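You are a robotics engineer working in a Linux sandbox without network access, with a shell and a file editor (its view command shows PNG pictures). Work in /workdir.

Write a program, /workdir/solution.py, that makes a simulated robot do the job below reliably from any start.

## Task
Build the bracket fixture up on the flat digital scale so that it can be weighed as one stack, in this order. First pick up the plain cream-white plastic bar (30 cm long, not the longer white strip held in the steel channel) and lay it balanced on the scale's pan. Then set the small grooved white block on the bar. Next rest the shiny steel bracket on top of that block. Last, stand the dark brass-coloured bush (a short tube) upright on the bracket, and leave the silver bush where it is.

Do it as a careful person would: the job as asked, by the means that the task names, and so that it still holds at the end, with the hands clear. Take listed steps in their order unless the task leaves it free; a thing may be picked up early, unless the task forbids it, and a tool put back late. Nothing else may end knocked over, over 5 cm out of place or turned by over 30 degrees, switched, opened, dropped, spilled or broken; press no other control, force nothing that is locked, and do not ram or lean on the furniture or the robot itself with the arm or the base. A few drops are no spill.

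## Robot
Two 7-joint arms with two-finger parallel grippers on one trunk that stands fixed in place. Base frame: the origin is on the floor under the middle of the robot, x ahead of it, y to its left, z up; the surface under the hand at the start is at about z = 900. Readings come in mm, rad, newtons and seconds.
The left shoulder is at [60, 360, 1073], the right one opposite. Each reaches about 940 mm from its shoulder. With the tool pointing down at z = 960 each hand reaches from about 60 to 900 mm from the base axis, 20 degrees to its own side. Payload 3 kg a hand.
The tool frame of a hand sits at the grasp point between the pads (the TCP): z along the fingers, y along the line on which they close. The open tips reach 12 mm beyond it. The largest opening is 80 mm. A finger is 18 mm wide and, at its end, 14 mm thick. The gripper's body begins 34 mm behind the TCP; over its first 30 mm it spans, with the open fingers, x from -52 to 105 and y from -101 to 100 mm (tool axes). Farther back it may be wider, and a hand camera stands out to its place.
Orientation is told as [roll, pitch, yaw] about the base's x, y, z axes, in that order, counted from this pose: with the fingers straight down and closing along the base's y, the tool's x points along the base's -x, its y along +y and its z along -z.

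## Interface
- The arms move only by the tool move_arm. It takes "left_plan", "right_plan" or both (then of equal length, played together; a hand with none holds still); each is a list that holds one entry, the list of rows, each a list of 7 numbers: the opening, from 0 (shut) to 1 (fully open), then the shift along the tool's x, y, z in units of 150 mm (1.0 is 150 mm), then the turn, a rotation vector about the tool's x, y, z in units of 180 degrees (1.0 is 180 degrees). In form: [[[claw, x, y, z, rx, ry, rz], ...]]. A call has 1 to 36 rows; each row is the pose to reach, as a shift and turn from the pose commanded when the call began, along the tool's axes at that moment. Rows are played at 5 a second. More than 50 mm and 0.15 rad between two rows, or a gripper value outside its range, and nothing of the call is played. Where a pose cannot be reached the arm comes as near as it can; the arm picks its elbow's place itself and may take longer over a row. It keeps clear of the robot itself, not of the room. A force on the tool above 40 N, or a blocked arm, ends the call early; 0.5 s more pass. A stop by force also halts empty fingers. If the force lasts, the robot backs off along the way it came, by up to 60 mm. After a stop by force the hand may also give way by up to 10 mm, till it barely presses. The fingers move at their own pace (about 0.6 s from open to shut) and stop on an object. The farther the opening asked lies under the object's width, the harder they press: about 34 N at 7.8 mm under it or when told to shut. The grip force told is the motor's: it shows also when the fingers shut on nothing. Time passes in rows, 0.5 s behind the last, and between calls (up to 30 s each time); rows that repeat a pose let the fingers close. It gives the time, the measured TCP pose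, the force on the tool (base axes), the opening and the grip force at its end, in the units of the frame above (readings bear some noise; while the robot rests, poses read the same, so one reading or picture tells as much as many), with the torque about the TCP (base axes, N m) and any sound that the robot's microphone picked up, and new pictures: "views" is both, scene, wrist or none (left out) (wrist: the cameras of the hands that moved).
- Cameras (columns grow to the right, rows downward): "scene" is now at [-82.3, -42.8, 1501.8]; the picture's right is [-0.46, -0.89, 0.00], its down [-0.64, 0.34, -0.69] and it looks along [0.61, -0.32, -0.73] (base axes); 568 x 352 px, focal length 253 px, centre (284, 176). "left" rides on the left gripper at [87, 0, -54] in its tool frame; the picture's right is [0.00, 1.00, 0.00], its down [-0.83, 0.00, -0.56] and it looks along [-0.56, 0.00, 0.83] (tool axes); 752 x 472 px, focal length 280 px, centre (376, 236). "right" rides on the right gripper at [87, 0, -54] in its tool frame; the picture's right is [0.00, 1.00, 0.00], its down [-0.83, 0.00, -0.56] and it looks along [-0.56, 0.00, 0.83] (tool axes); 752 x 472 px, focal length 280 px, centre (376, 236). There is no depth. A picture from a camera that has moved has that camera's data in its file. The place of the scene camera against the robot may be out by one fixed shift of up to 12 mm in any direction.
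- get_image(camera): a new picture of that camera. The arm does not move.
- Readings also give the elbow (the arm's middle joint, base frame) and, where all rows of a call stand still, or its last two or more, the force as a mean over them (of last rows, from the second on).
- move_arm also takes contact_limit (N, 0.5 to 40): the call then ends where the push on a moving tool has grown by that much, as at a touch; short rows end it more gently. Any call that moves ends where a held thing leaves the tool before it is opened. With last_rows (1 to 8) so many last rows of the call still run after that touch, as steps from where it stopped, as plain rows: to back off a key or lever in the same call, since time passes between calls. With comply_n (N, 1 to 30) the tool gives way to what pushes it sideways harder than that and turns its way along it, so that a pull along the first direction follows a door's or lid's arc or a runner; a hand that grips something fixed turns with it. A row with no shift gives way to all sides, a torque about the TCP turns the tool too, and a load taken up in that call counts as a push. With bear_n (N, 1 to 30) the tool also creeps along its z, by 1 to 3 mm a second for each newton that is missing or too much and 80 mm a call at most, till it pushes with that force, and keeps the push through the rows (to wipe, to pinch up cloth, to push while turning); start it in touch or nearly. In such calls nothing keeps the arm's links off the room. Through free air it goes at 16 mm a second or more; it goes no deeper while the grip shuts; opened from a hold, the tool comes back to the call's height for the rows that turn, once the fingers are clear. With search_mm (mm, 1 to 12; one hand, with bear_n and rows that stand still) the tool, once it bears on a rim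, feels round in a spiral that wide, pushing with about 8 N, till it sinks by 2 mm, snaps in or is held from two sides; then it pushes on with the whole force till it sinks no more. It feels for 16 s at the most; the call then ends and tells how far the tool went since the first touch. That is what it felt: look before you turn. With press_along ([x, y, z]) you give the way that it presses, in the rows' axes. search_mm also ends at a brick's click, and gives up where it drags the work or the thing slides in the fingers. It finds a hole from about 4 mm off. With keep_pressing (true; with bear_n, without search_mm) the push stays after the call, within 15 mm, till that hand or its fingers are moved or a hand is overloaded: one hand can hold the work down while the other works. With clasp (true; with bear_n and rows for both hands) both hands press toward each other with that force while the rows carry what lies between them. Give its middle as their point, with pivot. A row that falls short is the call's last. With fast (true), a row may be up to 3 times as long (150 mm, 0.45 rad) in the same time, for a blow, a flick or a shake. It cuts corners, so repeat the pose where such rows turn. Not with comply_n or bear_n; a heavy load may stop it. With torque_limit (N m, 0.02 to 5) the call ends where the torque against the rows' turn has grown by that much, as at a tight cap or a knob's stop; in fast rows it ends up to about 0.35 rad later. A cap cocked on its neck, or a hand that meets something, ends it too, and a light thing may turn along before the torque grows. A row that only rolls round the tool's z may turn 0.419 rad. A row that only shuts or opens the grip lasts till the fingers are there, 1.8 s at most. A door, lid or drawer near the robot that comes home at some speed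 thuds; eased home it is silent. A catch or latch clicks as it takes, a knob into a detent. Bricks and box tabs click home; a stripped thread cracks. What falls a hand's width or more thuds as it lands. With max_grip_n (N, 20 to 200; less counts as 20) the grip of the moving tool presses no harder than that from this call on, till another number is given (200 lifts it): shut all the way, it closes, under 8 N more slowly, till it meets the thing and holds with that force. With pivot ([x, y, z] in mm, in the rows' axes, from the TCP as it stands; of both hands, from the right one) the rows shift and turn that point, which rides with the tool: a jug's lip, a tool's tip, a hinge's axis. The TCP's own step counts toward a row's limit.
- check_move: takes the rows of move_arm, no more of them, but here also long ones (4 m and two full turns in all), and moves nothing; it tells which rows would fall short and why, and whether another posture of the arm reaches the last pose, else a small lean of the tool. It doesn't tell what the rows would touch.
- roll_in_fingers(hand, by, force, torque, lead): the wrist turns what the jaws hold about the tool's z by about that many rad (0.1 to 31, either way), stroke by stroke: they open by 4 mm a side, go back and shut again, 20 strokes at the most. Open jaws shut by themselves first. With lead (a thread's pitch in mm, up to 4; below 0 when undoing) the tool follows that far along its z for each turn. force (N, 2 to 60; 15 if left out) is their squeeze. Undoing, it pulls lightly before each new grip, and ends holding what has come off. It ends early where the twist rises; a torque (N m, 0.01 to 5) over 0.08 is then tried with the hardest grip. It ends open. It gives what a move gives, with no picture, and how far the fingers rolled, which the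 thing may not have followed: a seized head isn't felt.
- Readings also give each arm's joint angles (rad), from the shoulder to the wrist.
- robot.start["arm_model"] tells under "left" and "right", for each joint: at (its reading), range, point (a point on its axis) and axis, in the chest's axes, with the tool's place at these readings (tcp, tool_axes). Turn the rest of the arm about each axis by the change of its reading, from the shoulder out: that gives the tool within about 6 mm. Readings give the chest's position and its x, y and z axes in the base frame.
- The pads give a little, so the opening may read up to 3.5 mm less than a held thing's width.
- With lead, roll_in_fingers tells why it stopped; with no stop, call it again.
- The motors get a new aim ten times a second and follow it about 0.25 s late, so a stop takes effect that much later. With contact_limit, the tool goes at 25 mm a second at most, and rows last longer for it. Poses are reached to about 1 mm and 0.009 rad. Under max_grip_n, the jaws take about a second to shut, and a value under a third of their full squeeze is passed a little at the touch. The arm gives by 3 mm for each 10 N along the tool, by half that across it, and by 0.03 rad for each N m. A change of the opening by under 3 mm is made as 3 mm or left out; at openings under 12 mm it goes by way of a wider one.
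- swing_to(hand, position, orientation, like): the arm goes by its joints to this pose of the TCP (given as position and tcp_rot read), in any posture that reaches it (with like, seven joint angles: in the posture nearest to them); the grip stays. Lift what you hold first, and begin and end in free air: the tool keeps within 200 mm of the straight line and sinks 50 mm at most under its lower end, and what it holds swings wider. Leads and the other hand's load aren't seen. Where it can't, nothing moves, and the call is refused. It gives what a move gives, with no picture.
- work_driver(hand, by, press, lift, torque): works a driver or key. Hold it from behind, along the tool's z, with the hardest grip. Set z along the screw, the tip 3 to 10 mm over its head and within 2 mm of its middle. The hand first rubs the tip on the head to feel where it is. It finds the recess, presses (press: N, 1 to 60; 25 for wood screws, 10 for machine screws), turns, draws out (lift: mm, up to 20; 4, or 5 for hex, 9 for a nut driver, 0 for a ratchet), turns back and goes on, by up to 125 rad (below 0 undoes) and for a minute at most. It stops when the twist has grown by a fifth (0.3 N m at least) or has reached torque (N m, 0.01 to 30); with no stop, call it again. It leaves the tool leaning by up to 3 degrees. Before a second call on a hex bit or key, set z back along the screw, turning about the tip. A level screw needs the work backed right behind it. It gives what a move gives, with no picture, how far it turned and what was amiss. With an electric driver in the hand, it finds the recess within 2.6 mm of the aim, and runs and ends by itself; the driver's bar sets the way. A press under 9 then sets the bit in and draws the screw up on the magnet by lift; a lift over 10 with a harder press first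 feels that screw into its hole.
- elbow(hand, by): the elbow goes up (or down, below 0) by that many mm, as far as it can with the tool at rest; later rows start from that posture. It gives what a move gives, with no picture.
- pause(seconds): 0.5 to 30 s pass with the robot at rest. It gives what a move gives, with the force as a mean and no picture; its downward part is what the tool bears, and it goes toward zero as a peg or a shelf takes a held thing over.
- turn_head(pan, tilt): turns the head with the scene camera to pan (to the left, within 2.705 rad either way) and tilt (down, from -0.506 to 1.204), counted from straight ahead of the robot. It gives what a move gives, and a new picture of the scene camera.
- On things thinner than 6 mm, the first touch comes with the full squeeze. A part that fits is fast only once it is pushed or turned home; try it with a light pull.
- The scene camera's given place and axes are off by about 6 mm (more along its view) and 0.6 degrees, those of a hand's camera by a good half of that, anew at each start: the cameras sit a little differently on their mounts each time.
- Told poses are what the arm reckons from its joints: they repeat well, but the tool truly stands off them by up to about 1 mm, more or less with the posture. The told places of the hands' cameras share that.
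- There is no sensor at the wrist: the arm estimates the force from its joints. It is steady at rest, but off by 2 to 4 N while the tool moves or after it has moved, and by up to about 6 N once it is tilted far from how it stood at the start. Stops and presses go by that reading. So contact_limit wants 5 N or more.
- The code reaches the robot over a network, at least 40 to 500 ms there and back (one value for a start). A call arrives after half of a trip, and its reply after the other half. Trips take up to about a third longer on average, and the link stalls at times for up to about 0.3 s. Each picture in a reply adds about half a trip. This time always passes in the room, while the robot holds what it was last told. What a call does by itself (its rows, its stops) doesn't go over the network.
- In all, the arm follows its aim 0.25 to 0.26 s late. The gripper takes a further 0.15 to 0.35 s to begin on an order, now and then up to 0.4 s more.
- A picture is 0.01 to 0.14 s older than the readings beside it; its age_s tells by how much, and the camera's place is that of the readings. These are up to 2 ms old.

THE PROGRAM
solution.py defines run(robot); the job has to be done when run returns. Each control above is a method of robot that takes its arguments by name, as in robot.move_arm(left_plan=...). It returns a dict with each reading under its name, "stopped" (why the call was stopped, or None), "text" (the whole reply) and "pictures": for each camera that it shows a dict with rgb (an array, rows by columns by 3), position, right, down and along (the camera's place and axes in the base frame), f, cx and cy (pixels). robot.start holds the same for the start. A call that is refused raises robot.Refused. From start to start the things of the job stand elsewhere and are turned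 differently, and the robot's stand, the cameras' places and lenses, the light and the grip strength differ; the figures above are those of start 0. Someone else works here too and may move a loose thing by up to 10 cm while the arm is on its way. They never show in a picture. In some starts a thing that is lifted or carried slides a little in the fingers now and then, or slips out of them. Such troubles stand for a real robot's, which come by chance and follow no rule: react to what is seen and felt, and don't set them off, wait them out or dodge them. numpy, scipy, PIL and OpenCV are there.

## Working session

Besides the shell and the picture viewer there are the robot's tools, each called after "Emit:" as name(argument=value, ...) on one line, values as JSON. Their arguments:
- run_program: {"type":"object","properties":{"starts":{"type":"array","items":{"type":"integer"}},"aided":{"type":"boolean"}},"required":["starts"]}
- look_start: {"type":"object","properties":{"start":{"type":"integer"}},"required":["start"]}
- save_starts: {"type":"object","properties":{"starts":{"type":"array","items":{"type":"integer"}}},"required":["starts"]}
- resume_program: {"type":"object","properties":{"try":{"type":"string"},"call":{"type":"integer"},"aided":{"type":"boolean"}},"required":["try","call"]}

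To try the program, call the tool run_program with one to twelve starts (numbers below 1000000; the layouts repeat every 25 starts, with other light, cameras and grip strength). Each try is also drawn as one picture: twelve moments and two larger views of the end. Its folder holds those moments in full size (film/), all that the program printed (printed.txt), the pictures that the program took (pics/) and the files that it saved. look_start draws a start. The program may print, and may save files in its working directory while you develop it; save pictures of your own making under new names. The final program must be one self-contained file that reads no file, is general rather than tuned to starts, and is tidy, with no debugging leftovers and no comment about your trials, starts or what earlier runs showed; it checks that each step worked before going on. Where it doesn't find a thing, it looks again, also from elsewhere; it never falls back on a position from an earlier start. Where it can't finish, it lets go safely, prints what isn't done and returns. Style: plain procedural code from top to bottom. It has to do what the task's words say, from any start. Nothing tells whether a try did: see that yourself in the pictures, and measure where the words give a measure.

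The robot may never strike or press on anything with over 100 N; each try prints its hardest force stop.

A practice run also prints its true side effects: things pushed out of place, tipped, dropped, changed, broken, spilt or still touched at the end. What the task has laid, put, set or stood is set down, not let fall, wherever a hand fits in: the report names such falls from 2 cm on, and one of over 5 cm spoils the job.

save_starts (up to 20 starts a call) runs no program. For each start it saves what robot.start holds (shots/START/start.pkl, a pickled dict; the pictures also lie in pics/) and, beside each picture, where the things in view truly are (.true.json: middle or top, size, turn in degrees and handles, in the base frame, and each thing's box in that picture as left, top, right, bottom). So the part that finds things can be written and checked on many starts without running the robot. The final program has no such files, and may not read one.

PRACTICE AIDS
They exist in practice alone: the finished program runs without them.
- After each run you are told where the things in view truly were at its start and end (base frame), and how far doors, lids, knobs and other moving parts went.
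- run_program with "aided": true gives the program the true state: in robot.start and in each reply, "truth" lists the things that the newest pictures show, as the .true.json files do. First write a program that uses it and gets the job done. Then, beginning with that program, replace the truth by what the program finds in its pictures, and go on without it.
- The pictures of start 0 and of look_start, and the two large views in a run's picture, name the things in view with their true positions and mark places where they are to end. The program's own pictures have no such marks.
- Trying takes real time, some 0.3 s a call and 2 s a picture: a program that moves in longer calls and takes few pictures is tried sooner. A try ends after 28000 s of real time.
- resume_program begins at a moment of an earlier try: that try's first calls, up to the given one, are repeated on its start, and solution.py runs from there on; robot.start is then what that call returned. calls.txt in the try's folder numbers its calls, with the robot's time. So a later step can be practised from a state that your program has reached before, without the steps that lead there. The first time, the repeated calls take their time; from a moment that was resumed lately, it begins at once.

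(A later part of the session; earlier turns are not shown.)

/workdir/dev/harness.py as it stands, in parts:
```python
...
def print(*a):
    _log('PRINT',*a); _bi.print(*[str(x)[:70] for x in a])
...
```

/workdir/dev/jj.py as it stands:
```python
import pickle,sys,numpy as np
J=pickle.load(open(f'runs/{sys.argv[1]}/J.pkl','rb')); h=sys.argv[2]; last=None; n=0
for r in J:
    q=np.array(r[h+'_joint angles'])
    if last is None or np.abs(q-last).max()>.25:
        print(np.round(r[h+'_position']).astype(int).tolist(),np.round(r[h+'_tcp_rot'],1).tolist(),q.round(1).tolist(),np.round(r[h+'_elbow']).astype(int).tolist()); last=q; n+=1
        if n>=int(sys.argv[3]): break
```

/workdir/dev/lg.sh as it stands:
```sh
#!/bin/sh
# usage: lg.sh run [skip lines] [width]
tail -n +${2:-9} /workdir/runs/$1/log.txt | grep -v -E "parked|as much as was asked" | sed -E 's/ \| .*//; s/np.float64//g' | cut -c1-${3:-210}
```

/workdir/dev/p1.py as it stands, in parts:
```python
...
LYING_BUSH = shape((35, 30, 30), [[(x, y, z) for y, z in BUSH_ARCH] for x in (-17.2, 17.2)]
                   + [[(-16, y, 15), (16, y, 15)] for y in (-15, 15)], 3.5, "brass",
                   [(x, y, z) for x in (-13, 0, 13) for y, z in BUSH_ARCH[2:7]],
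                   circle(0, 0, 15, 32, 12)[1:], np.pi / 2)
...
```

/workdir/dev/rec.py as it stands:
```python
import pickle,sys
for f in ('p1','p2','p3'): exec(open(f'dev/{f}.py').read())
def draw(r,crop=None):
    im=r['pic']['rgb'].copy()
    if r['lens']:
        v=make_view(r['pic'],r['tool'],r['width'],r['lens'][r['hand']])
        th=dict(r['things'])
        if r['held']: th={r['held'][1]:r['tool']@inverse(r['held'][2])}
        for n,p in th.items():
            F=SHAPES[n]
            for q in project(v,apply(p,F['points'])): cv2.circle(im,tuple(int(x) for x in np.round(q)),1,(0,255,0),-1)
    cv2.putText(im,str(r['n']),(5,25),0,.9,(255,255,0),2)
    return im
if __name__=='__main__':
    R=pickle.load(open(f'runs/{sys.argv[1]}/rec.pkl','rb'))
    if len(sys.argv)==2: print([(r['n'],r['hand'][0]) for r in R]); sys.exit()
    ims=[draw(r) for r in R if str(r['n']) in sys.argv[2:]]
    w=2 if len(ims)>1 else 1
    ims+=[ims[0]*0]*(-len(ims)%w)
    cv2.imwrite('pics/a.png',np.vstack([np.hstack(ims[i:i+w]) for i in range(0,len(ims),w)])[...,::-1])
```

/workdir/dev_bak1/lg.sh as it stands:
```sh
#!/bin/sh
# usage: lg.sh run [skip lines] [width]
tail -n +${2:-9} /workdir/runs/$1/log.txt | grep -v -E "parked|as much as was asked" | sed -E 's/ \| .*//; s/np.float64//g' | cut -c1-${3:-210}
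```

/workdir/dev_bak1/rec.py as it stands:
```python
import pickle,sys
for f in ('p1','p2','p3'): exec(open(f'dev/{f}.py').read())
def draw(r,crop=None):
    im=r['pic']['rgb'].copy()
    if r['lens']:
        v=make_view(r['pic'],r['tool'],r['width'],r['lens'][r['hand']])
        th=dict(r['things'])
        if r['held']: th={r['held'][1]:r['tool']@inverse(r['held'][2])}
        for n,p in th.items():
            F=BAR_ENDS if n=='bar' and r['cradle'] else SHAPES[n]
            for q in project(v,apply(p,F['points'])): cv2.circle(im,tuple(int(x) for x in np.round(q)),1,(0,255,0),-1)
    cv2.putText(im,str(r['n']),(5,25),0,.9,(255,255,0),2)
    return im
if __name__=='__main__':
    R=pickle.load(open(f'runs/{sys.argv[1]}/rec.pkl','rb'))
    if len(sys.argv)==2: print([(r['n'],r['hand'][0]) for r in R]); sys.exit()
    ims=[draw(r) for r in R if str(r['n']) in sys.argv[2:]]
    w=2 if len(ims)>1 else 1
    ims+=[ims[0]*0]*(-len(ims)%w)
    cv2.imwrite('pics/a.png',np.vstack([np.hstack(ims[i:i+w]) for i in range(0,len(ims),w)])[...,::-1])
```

```bash
cd /workdir && f() { dev/lg.sh $1 9 230 | grep -v -E "carried|^.{0,14}shut|other fits|check:|leave bar|PRINT Trying again: stopped" | sed -E 's/ :: \([^)]*\)//; s/ true y.*z\[[^]]*\]//; s/; the commanded pose is now the measured one//; s/ stretch//; s/\.0\b//g' | cut -c1-170; }; echo 19; f 012_start19 | tail -n +21 | head -24; echo 2;  f 012_start2 | head -40
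```

```text
19
[106 156s] move: left hand out of reach, approached as far as the arm can: row 3 (row 3: joint 1 at its end (1 is at the shoulder); short by 8 mm ([500.1, -88.4, 1048.5],
[106 156s] PRINT While letting go: a hand fell short of its aim
[109 164s] transfer bracket right grip [16.  0. 21.] lean 6 w 64 tool (784.4,-369.1,920.9 y86 t6) goal (483.5,-93.3,966.5 y-67 t1) 640 clear 8 69
[111 170s] find bracket True (783.6,-352.5,900 y-94 t0) err [-2.4  2.5  0. ] 0.41/0.76
[114 179s] picked bracket width 64.6
[115 180s] move: stopped in row 5 (right hand): the held thing left the tool ([755.6, -306.7, 942.7], [-1.6, -0.3, -1], 0)
[115 180s] release bracket (755.5,-290.4,921.2 y-90 t1) [-1.6, -0.3, -1]
[128 208s] find bracket True (758.7,-335.3,900 y-93 t0) err [-0.3  0.7  0. ] 0.42/0.90
[129 208s] transfer bracket right grip [16.  0. 20.] lean 0 w 64 tool (758.3,-351.3,920 y87 t0) goal (483.5,-93.3,966.5 y-67 t1) 613 clear 18 63
[131 219s] find bracket True (756.3,-333.7,900 y-94 t0) err [-2.7  2.3  0. ] 0.37/0.75
[134 228s] picked bracket width 64.8
[135 231s] move: stopped in row 11 (right hand): the held thing left the tool ([711.1, -207.8, 969.1], [-2.3, -0.7, -0.2], 0)
[135 231s] release bracket (709.2,-191.5,948.8 y-84 t0) [-2.3, -0.7, -0.2]
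[148 258s] find bracket True (733.1,-220.2,900 y-90 t0) err [0.1 1.8 0. ] 0.44/0.89
[149 258s] transfer bracket right grip [16.  0. 20.] lean 0 w 64 tool (733.4,-236.2,920 y90 t0) goal (483.5,-93.3,966.5 y-67 t1) 599 clear 33 63
[151 273s] find bracket True (730.3,-219.5,900 y-91 t0) err [-2.7  2.5  0. ] 0.36/0.76
[154 282s] picked bracket width 64.6
[156 287s] hold bracket w 64.6 change (0,-0.2,1.7 y-0 t1) nominal  err [-2.   1.   0.4] fit  err [-2.3  1.   2.1] 0.24/0.56
[159 293s] release bracket (483.5,-93.1,967.8 y-67 t1) [-1.5, -1.3, -1.9]
[163 298s] find bracket True (482.2,-93,966.5 y-68 t0) err [-3.8  1.   0.5] 0.37/0.68
[168 312s] transfer bush right grip [ 0.  0. 26.] lean 6 w 30 tool (616.3,-193.7,925.9 y120 t6) goal (485.9,-102.3,968.5 y-98 t0) 491 clear 14 72
[171 321s] find bush True (613.6,-193.8,900 y-0 t0) err [-2.4  1.2  0.5] 0.51/0.59
[174 329s] picked bush width 29.9
[176 334s] hold bush w 29.8 change (-0.2,-0.6,-0.1 y1 t1) nominal  err [1.9 1.  0.4] fit  err [1.5 1.5 0.3] 0.36/0.49
2
[17 45s] bar goal (453.6,149.1,918 y112 t0) [0, 1] 29 pan (437.6,141.1,918 y-0 t0)
[20 45s] bar goal (453.6,149.1,918 y112 t0) [0, 1] 29 pan (437.6,141.1,918 y-0 t0)
[21 45s] bar goal (453.6,141.1,918 y112 t0) [0, 0] 19 pan (437.6,141.1,918 y-0 t0)
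[24 45s] bar goal (453.6,149.1,918 y112 t0) [0, 1] 29 pan (437.6,141.1,918 y-0 t0)
[27 54s] find bar True (409.2,-298.7,1025 y-90 t0) err [-0.8  1.3  0. ] 0.60/0.81
[29 54s] bar goal (453.6,149.1,918 y112 t0) [0, 1] 29 pan (437.6,141.1,918 y-0 t0)
[36 74s] cradle  err [-3.4  1.1  3. ] [[-2.9, 3.8, -2.6], [3.7, -6.9, -4]]
[36 74s] find scale False ('true', [420, 144, 909]) 0.52/0.14
[36 74s] PRINT Trying again: the scale isn't where it was
[53 113s] find scale True (420.2,141.6,900 y-1 t0) err [ 0.2 -2.4  0. ] 0.46/0.78
[61 127s] find bar True (454.2,149.6,918 y-68 t0) err [-0.8 -0.4  0. ] 0.78/0.90
[62 127s] transfer block left grip [18.  0. 17.] lean 12 w 60 tool (622.8,406.5,916.6 y-113 t12) goal (454.2,149.6,940 y112 t0) 502 clear 21 129
[65 136s] find block True (615.7,394.5,900 y67 t0) err [-0.3  1.5  0. ] 0.54/0.77
[68 143s] picked block width 59.9
[70 148s] hold block w 59.9 change (-0.2,-0.3,0.1 y0 t3) nominal  err [-1.4  0.4 -0.2] fit  err [-0.4  0.4 -0.1] 0.37/0.35
[73 153s] release block (453.9,150.4,941.9 y112 t0) [0.2, -0.6, 0.2]
[77 158s] find block True (453.6,150.5,940 y-67 t0) err [-0.4  0.5  0. ] 0.37/0.53
[79 164s] transfer bracket right grip [16.  0. 20.] lean 0 w 64 tool (604.1,-77.3,920 y151 t0) goal (453.6,150.5,966 y-7 t0) 528 clear 61 200
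[82 172s] find bracket True (592.8,-66.3,900 y-29 t0) err [1.8 0.7 0. ] 0.45/0.76
[85 182s] picked bracket width 65.1
[87 187s] hold bracket w 65.1 change (0.4,1,0.6 y0 t0) nominal  err [ 0.3 -0.3  0.1] fit  err [0.7 0.6 0.7] 0.33/0.50
[90 192s] release bracket (453.5,150.6,966.7 y-7 t0) [0.4, -1.3, -3.3]
[94 197s] find bracket True (453.5,150.8,966 y-7 t0) err [1.5 0.8 0. ] 0.43/0.69
[97 214s] transfer bush left grip [-5.  0. 17.] lean 20 w 30 tool (587.6,364.2,943 y-22 t20) goal (572.8,412.6,916.9 y-60 t75) 382 clear 83 57
[99 218s] find bush False ('true', [435, -5, 917]) 0.52/-0.00
[99 218s] PRINT Trying again: the bush isn't where it was
[110 237s] find bush True (426.6,161.7,968 y-16 t0) err [ -8.4 166.7  66. ] 0.66/-0.00
[113 237s] transfer bush left grip [-5.  0. 17.] lean 20 w 30 tool (421.8,163.1,985 y-16 t20) goal (407.4,432.8,916.9 y30 t75) 272 clear -15 79
[115 245s] find bush False ('true', [435, -5, 917]) :: L(407.9,48.6,940 y25 t0) 0.23/0.44
[115 245s] PRINT Trying again: the bush isn't where it was
[124 264s] find bush True (433.6,-5.1,900 y-0 t0) err [-1.4 -0.1  0.5] 0.50/0.82
[125 264s] transfer bush left grip [ 0.  0. 25.] lean 0 w 30 tool (433.6,-5.1,925 y-120 t0) goal (463.5,149.6,968 y23 t0) 438 clear 5 200
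[128 275s] find bush True (434.5,-4,900 y-0 t0) err [-0.5  1.   0.5] 0.49/0.71
[131 282s] picked bush width 29.4
[133 286s] hold bush w 29.4 change (1.2,0.3,-0.7 y2 t6) nominal  err [0.  0.4 0.3] fit  err [ 0.1 -0.3 -0.5] 0.37/0.40
[136 291s] release bush (464,149.6,969.4 y23 t0) [-0.4, 0.2, 1.9]
[140 297s] find bush True (462.2,149.2,968 y-0 t0) err [-0.8  0.2 -0.5] 0.41/0.61
[150 317s] find bush True (463.5,148.3,968 y-0 t0) err [ 0.5 -0.7 -0.5] 0.55/0.79
[150 317s] find bracket True (452.4,148.7,966 y-7 t0) err [ 0.4 -1.3  0. ] 0.47/0.66
[150 317s] find bar True (454.2,149.6,918 y-68 t0) err [-0.8 -0.4  0. ] 0.73/0.85
```

```bash
cd /workdir
grep -E "find bush" runs/012_start2/log.txt | cut -c1-330 | head -4; grep -h "find bush" runs/012_start{0,9,14,15,16,19,23}/log.txt | sed -E 's/ true y.*z\[[^]]*\]//; s/\([^)]*\)//g' | cut -c1-120 | head -40; python3 dev/rec.py 012_start2
```

```text
[13 12s] find bush True (592.2,362.3,926.0 y-22 t0) err [157.2 367.3  24. ] true y142.0 t0 z[900.0, 935.0] :: L(592.2,362.3,926.0 y-22 t0) 0.49/0.72 | (434.4,-7.3,900.0 y-0 t0) 0.47/0.77 | L(590.3,366.8,926.0 y67 t0) 0.44/0.71
[99 218s] find bush False ('true', [435.0, -5.0, 917.0]) :: (639.7,232.6,900.0 y-0 t0) 0.52/-0.00 | L(488.2,275.8,940.0 y-16 t0) 0.23/0.23 | (490.3,262.9,900.0 y-0 t0) 0.23/0.00
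[110 237s] find bush True (426.6,161.7,968.0 y-16 t0) err [ -8.4 166.7  66. ] true y142.0 t0 z[900.0, 935.0] :: (640.0,232.6,900.0 y-0 t0) 0.66/-0.00 | L(426.6,161.7,968.0 y-16 t0) 0.25/0.39 | (432.8,160.2,966.0 y-0 t0) 0.07/0.60
[115 245s] find bush False ('true', [435.0, -5.0, 917.0]) :: L(407.9,48.6,940.0 y25 t0) 0.23/0.44 | L(410.0,165.3,966.0 y80 t0) 0.37/-0.00 | (396.8,60.0,940.0 y-0 t0) 0.17/0.45
[13 15s] find bush False  ::  0.51/0.29 |  0.61/0.01 | L 0.32/0.24
[86 216s] find bush True  err [-0.6  1.5  0.5] ::  0.47/0.43 |  0.59/-0.01 | L 0.19/0.61
[91 241s] find bush True  err [ 0.7 -2.2  0.5] ::  0.49/0.77 | L 0.11/0.46 |  0.19/-0.00
[104 267s] find bush True  err [-0.5 -0.4 -0.5] ::  0.36/0.77 |  0.20/0.74 |  0.16/0.64
[113 290s] find bush True  err [-0.   0.8 -0.5] ::  0.48/0.75 | L 0.17/0.62 | L 0.15/0.55
[13 11s] find bush True  err [-3.   1.6  0.5] ::  0.43/0.71 |  0.64/-0.00 | L 0.29/0.49
[71 176s] find bush True  err [-2.3  0.8  0.5] ::  0.59/0.58 | L 0.29/0.46 | L 0.29/0.43
[83 198s] find bush True  err [-3.2  0.7 -0.5] ::  0.44/0.71 |  0.29/0.67 | L 0.25/0.74
[93 220s] find bush True  err [-0.3  1.7 -0.5] ::  0.51/0.80 | L 0.13/0.67 | L 0.11/0.59
[13 11s] find bush True  err [ 1.7 -1.1  0.5] ::  0.44/0.86 | L 0.52/0.64 |  0.62/0.01
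[109 224s] find bush True  err [1.  0.9 0.5] ::  0.39/0.71 | L 0.19/0.75 | L 0.32/0.41
[121 245s] find bush True  err [ 0.4  1.5 -0.5] ::  0.43/0.71 | L 0.24/0.72 |  0.28/0.61
[131 265s] find bush True  err [ 2.3 -0.8 -0.5] ::  0.48/0.75 | L 0.13/0.68 | L 0.14/0.56
[13 13s] find bush True  err [  24.3 -113.1   24. ] :: L 0.33/0.67 |  0.60/0.01 |  0.40/0.48
[13 14s] find bush True  err [-1.   0.8  0.5] ::  0.39/0.73 | L 0.39/0.55 | L 0.39/0.49
[22 59s] find bush True  err [0.9 0.3 0.5] ::  0.62/0.57 | L 0.18/0.48 |  0.13/0.26
[34 82s] find bush True  err [0.2 0.4 0.5] ::  0.49/0.71 | L 0.18/0.47 | L 0.14/0.55
[92 226s] find bush True  err [-0.3  0.1  0.5] ::  0.48/0.71 |  0.02/0.56 |  0.01/0.56
[104 249s] find bush True  err [-0.8 -1.  -0.5] ::  0.42/0.65 | L 0.26/0.69 |  0.29/0.62
[113 270s] find bush True  err [ 1.3 -0.1 -0.5] ::  0.56/0.69 | L 0.14/0.64 |  0.19/0.24
[13 14s] find bush True  err [0.3 1.3 0.5] ::  0.47/0.81 |  0.67/0.01 | L 0.40/0.53
[171 321s] find bush True  err [-2.4  1.2  0.5] ::  0.51/0.59 | L 0.37/0.20 | L 0.25/0.45
[183 345s] find bush True  err [ 0.8  0.6 -0. ] ::  0.54/0.70 | L 0.32/0.71 | L 0.32/0.60
[192 365s] find bush True  err [ 0.7  1.2 -0. ] ::  0.53/0.85 | L 0.19/0.59 | L 0.13/0.72
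[13 12s] find bush True  err [-387.  -458.1  145. ] :: L 0.42/0.56 |  0.62/0.02 | L 0.42/0.49
[106 236s] find bush False  ::  0.21/-0.00 |  0.19/-0.00 | L 0.18/-0.00
[115 253s] find bush False  ::  0.22/0.09 | L 0.21/0.08 | L 0.18/0.15
[128 269s] find bush True  err [-1.2 -0.1  0.5] ::  0.63/0.03 |  0.46/0.42 | L 0.20/0.62
[132 289s] find bush True  err [ 0.3 -0.6  0.5] ::  0.55/0.63 | L 0.22/0.74 |  0.39/-0.02
[145 313s] find bush True  err [-2.4 -1.7 -0.5] ::  0.39/0.61 |  0.30/0.57 | L 0.29/0.58
[155 335s] find bush True  err [ 0.5 -0.5 -0.5] ::  0.53/0.77 | L 0.15/0.60 | L 0.12/0.62
[(3, 'l'), (4, 'r'), (6, 'l'), (7, 'r'), (9, 'l'), (10, 'r'), (12, 'l'), (13, 'r'), (26, 'l'), (27, 'r'), (35, 'l'), (36, 'r'), (48, 'l'), (50, 'l'), (52, 'l'), (56, 'l'), (58, 'l'), (60, 'l'), (65, 'l'), (70, 'l'), (77, 'l'), (82, 'r'), (87, 'r'), (94, 'r'), (99, 'l'), (105, 'l'), (107, 'l'), (109, 'l'), (115, 'l'), (119, 'l'), (121, 'l'), (123, 'l'), (128, 'l'), (133, 'l'), (140, 'l'), (145, 'l'), (147, 'l'), (149, 'l')]
```

```bash
cd /workdir && f() { dev/lg.sh $1 9 230 | grep -v -E "carried|^.{0,14}shut|other fits|check:|leave bar|PRINT Trying again: stopped" | sed -E 's/ :: \([^)]*\)//; s/; the commanded pose is now the measured one//; s/ stretch//; s/\.0\b//g' | cut -c1-190; }; f 012_start23 | grep -B5 -A3 "under the block"; grep -A3 "hold block" runs/012_start23/log.txt | tail -3 | cut -c1-220; echo; grep -h "^.\{0,14\}hold" runs/012*/log.txt | sed -E 's/ true y[-0-9.]* / /; s/ z\[[^]]*\]//; s/:: \([^)]*\)//; s/^\[[^]]*\] hold//' | cut -c1-130; grep -h carried runs/012*/log.txt | python3 -c "
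import sys
print([round(sum(v[2] for v in eval(l.split('carried')[1])),1) for l in sys.stdin])"
```

```text
[57 129s] find bar True (495.5,78.7,918 y-67 t0) err [-0.5  0.7  0. ] true y-68 t90 z[918, 940] 0.59/0.76
[60 138s] transfer block left grip [ 0.  0. 17.] lean 18 w 60 tool (850.1,417.8,917.2 y-9 t18) goal (495.5,78.7,940 y-67 t0) 646 clear 36 200
[62 145s] find block True (853.2,417.8,900 y-9 t0) err [ 2.2 -0.2  0. ] true y171 t0 z[900, 926] 0.49/0.77
[65 151s] picked block width 59.8
[68 158s] hold block w 59.8 change (2.7,-1.8,5.6 y0 t5) nominal  err [ 1.5 -2.  -0.5] true y113 t0 z[960, 987] fit  err [ 1.3 -6.3  5.1] 0.38/-0.12
[71 162s] PRINT Trying again: something is under the block
[73 164s] release block (495.3,78.6,949.6 y-67 t0) [1.1, -0.3, -2.7]
[87 191s] find block True (494.9,86,940 y-67 t0) err [ 0.9 -0.   0. ] true y113 t0 z[940, 966] 0.54/0.40
[88 191s] transfer bracket left grip [16.  0. 20.] lean 0 w 64 tool (552.4,367,920 y29 t0) goal (494.9,86,966 y-7 t0) 408 clear 73 171
[70 161s] move: stopped in row 2 (left hand): the force on the tool changed by as much as was asked; the commanded pose now lies on the row's line ([494.9, 83.0, 961.4], [0.6, -0.3, -1.3], 59.8)
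[71 162s] move: stopped in row 3 (left hand): the force on the tool changed by as much as was asked; the commanded pose now lies on the row's line ([495.1, 83.6, 961.2], [0.8, 0.5, -2.6], 59.8)
[71 162s] PRINT Trying again: something is under the block

 block w 60.1 change (-0.3,0.7,-0.4 y-0 t5) nominal  err [-0.5 -0.7 -0.2] t0 fit  err [-0.5  0.  -0.7]  0.34/0.09
 bracket w 63.6 change (-1.9,-0.5,0.0 y-3 t2) nominal  err [-0.4  0.6  0.2] t1 fit  err [ 1.7 -0.7  0.2]  0.32/0.57
 bush w 29.2 change (-0.1,0.5,-0.1 y1 t1) nominal  err [-0.7 -0.4  0.1] t0 fit  err [-0.6 -0.8 -0. ]  0.36/0.46
 block w 60.0 change (-1.3,-0.1,0.5 y0 t1) nominal  err [ 0.8 -2.1 -0.5] t0 fit  err [ 0.5 -0.6 -0. ]  0.27/0.00
 bracket w 2.8 change (-1.3,-0.0,1.9 y-3 t1) nominal  err [ 2.2  1.1 -1.6] t0 fit  err [ 2.1 -0.4  0.3]  0.32/0.66
 bush w 29.0 change (-0.9,0.3,0.5 y-1 t2) nominal  err [ 0.8 -0.1 -0.3] t0 fit  err [0.4 0.2 0.2]  0.32/0.47
 bush w 28.9 change (0.3,-1.7,0.4 y3 t1) nominal  err [0.5 0.3 0. ] t0 fit  err [ 1.5 -0.6  0.4]  0.34/0.27
 block w 60.1 change (1.0,0.1,0.2 y-0 t2) nominal  err [ 0.7 -0.3 -0.1] t0 fit  err [1.8 0.  0.1]  0.30/0.41
 bracket w 64.0 change (-1.0,-1.5,-0.4 y-2 t1) nominal  err [-0.9  1.6 -0.4] t0 fit  err [ 0.3  2.3 -0.7]  0.37/0.65
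 bush w 29.6 change (-0.7,-1.4,0.2 y1 t2) nominal  err [-0.2 -0.2  0.1] t0 fit  err [-1.1 -0.9  0.3]  0.31/0.54
 block w 59.8 change (1.2,0.4,-0.2 y1 t2) nominal  err [-0.5 -0.1  0.4] t0 fit  err [-1.6 -0.2  0.2]  0.25/0.22
 bracket w 64.6 change (0.0,-0.2,1.7 y-0 t1) nominal  err [-2.   1.   0.4] t1 fit  err [-2.3  1.   2.1]  0.24/0.56
 bush w 29.8 change (-0.2,-0.6,-0.1 y1 t1) nominal  err [1.9 1.  0.4] t0 fit  err [1.5 1.5 0.3]  0.36/0.49
 block w 59.9 change (-0.2,-0.3,0.1 y0 t3) nominal  err [-1.4  0.4 -0.2] t0 fit  err [-0.4  0.4 -0.1]  0.37/0.35
 bracket w 65.1 change (0.4,1.0,0.6 y0 t0) nominal  err [ 0.3 -0.3  0.1] t0 fit  err [0.7 0.6 0.7]  0.33/0.50
 bush w 29.4 change (1.2,0.3,-0.7 y2 t6) nominal  err [0.  0.4 0.3] t0 fit  err [ 0.1 -0.3 -0.5]  0.37/0.40
 bracket w 63.9 change (0.6,0.2,0.4 y-2 t0) nominal  err [ 2.1  0.9 -0.3] t0 fit  err [2.4 1.5 0.2]  0.29/0.69
 block w 59.8 change (2.7,-1.8,5.6 y0 t5) nominal  err [ 1.5 -2.  -0.5] t0 fit  err [ 1.3 -6.3  5.1]  0.38/-0.12
 bracket w 64.0 change (0.2,0.6,-0.2 y-1 t1) nominal  err [ 1.6 -1.1 -0.2] t0 fit  err [ 1.8 -0.3 -0.3]  0.35/0.54
 bush w 29.8 change (-0.4,0.3,-0.1 y3 t5) nominal  err [-0.5  0.7 -0.5] t0 fit  err [-0.9 -0.2 -0.7]  0.37/0.44
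 block w 59.8 change (1.0,0.4,-0.1 y0 t1) nominal  err [-0.9 -0.4 -0.1] t0 fit  err [-0.4 -1.2 -0.2]  0.25/-0.00
 bracket w 2.7 change (0.0,0.0,-0.0 y-0 t0) nominal  err [ 2.4  6.4 -0.1] t0 fit  err [ 2.4  6.4 -0.1]  0.18/0.22
 bush w 29.8 change (-1.4,-0.1,1.3 y4 t1) nominal  err [-1.4  1.1  0.3] t0 fit  err [-2.2  0.3  1.6]  0.39/0.45
[-9.4, -10.0, -6.9, -7.4, -7.7, -6.2, -3.8, -1.9, -8.7, -8.2, -6.9, -5.3, -7.2, -6.5, -6.3, -6.6, -10.9, -7.5, -3.9, -6.2, -9.6, -6.6, -6.1, -9.2, -9.2, -7.5, -8.3, -8.7, -5.6, -4.2, -4.8]
```

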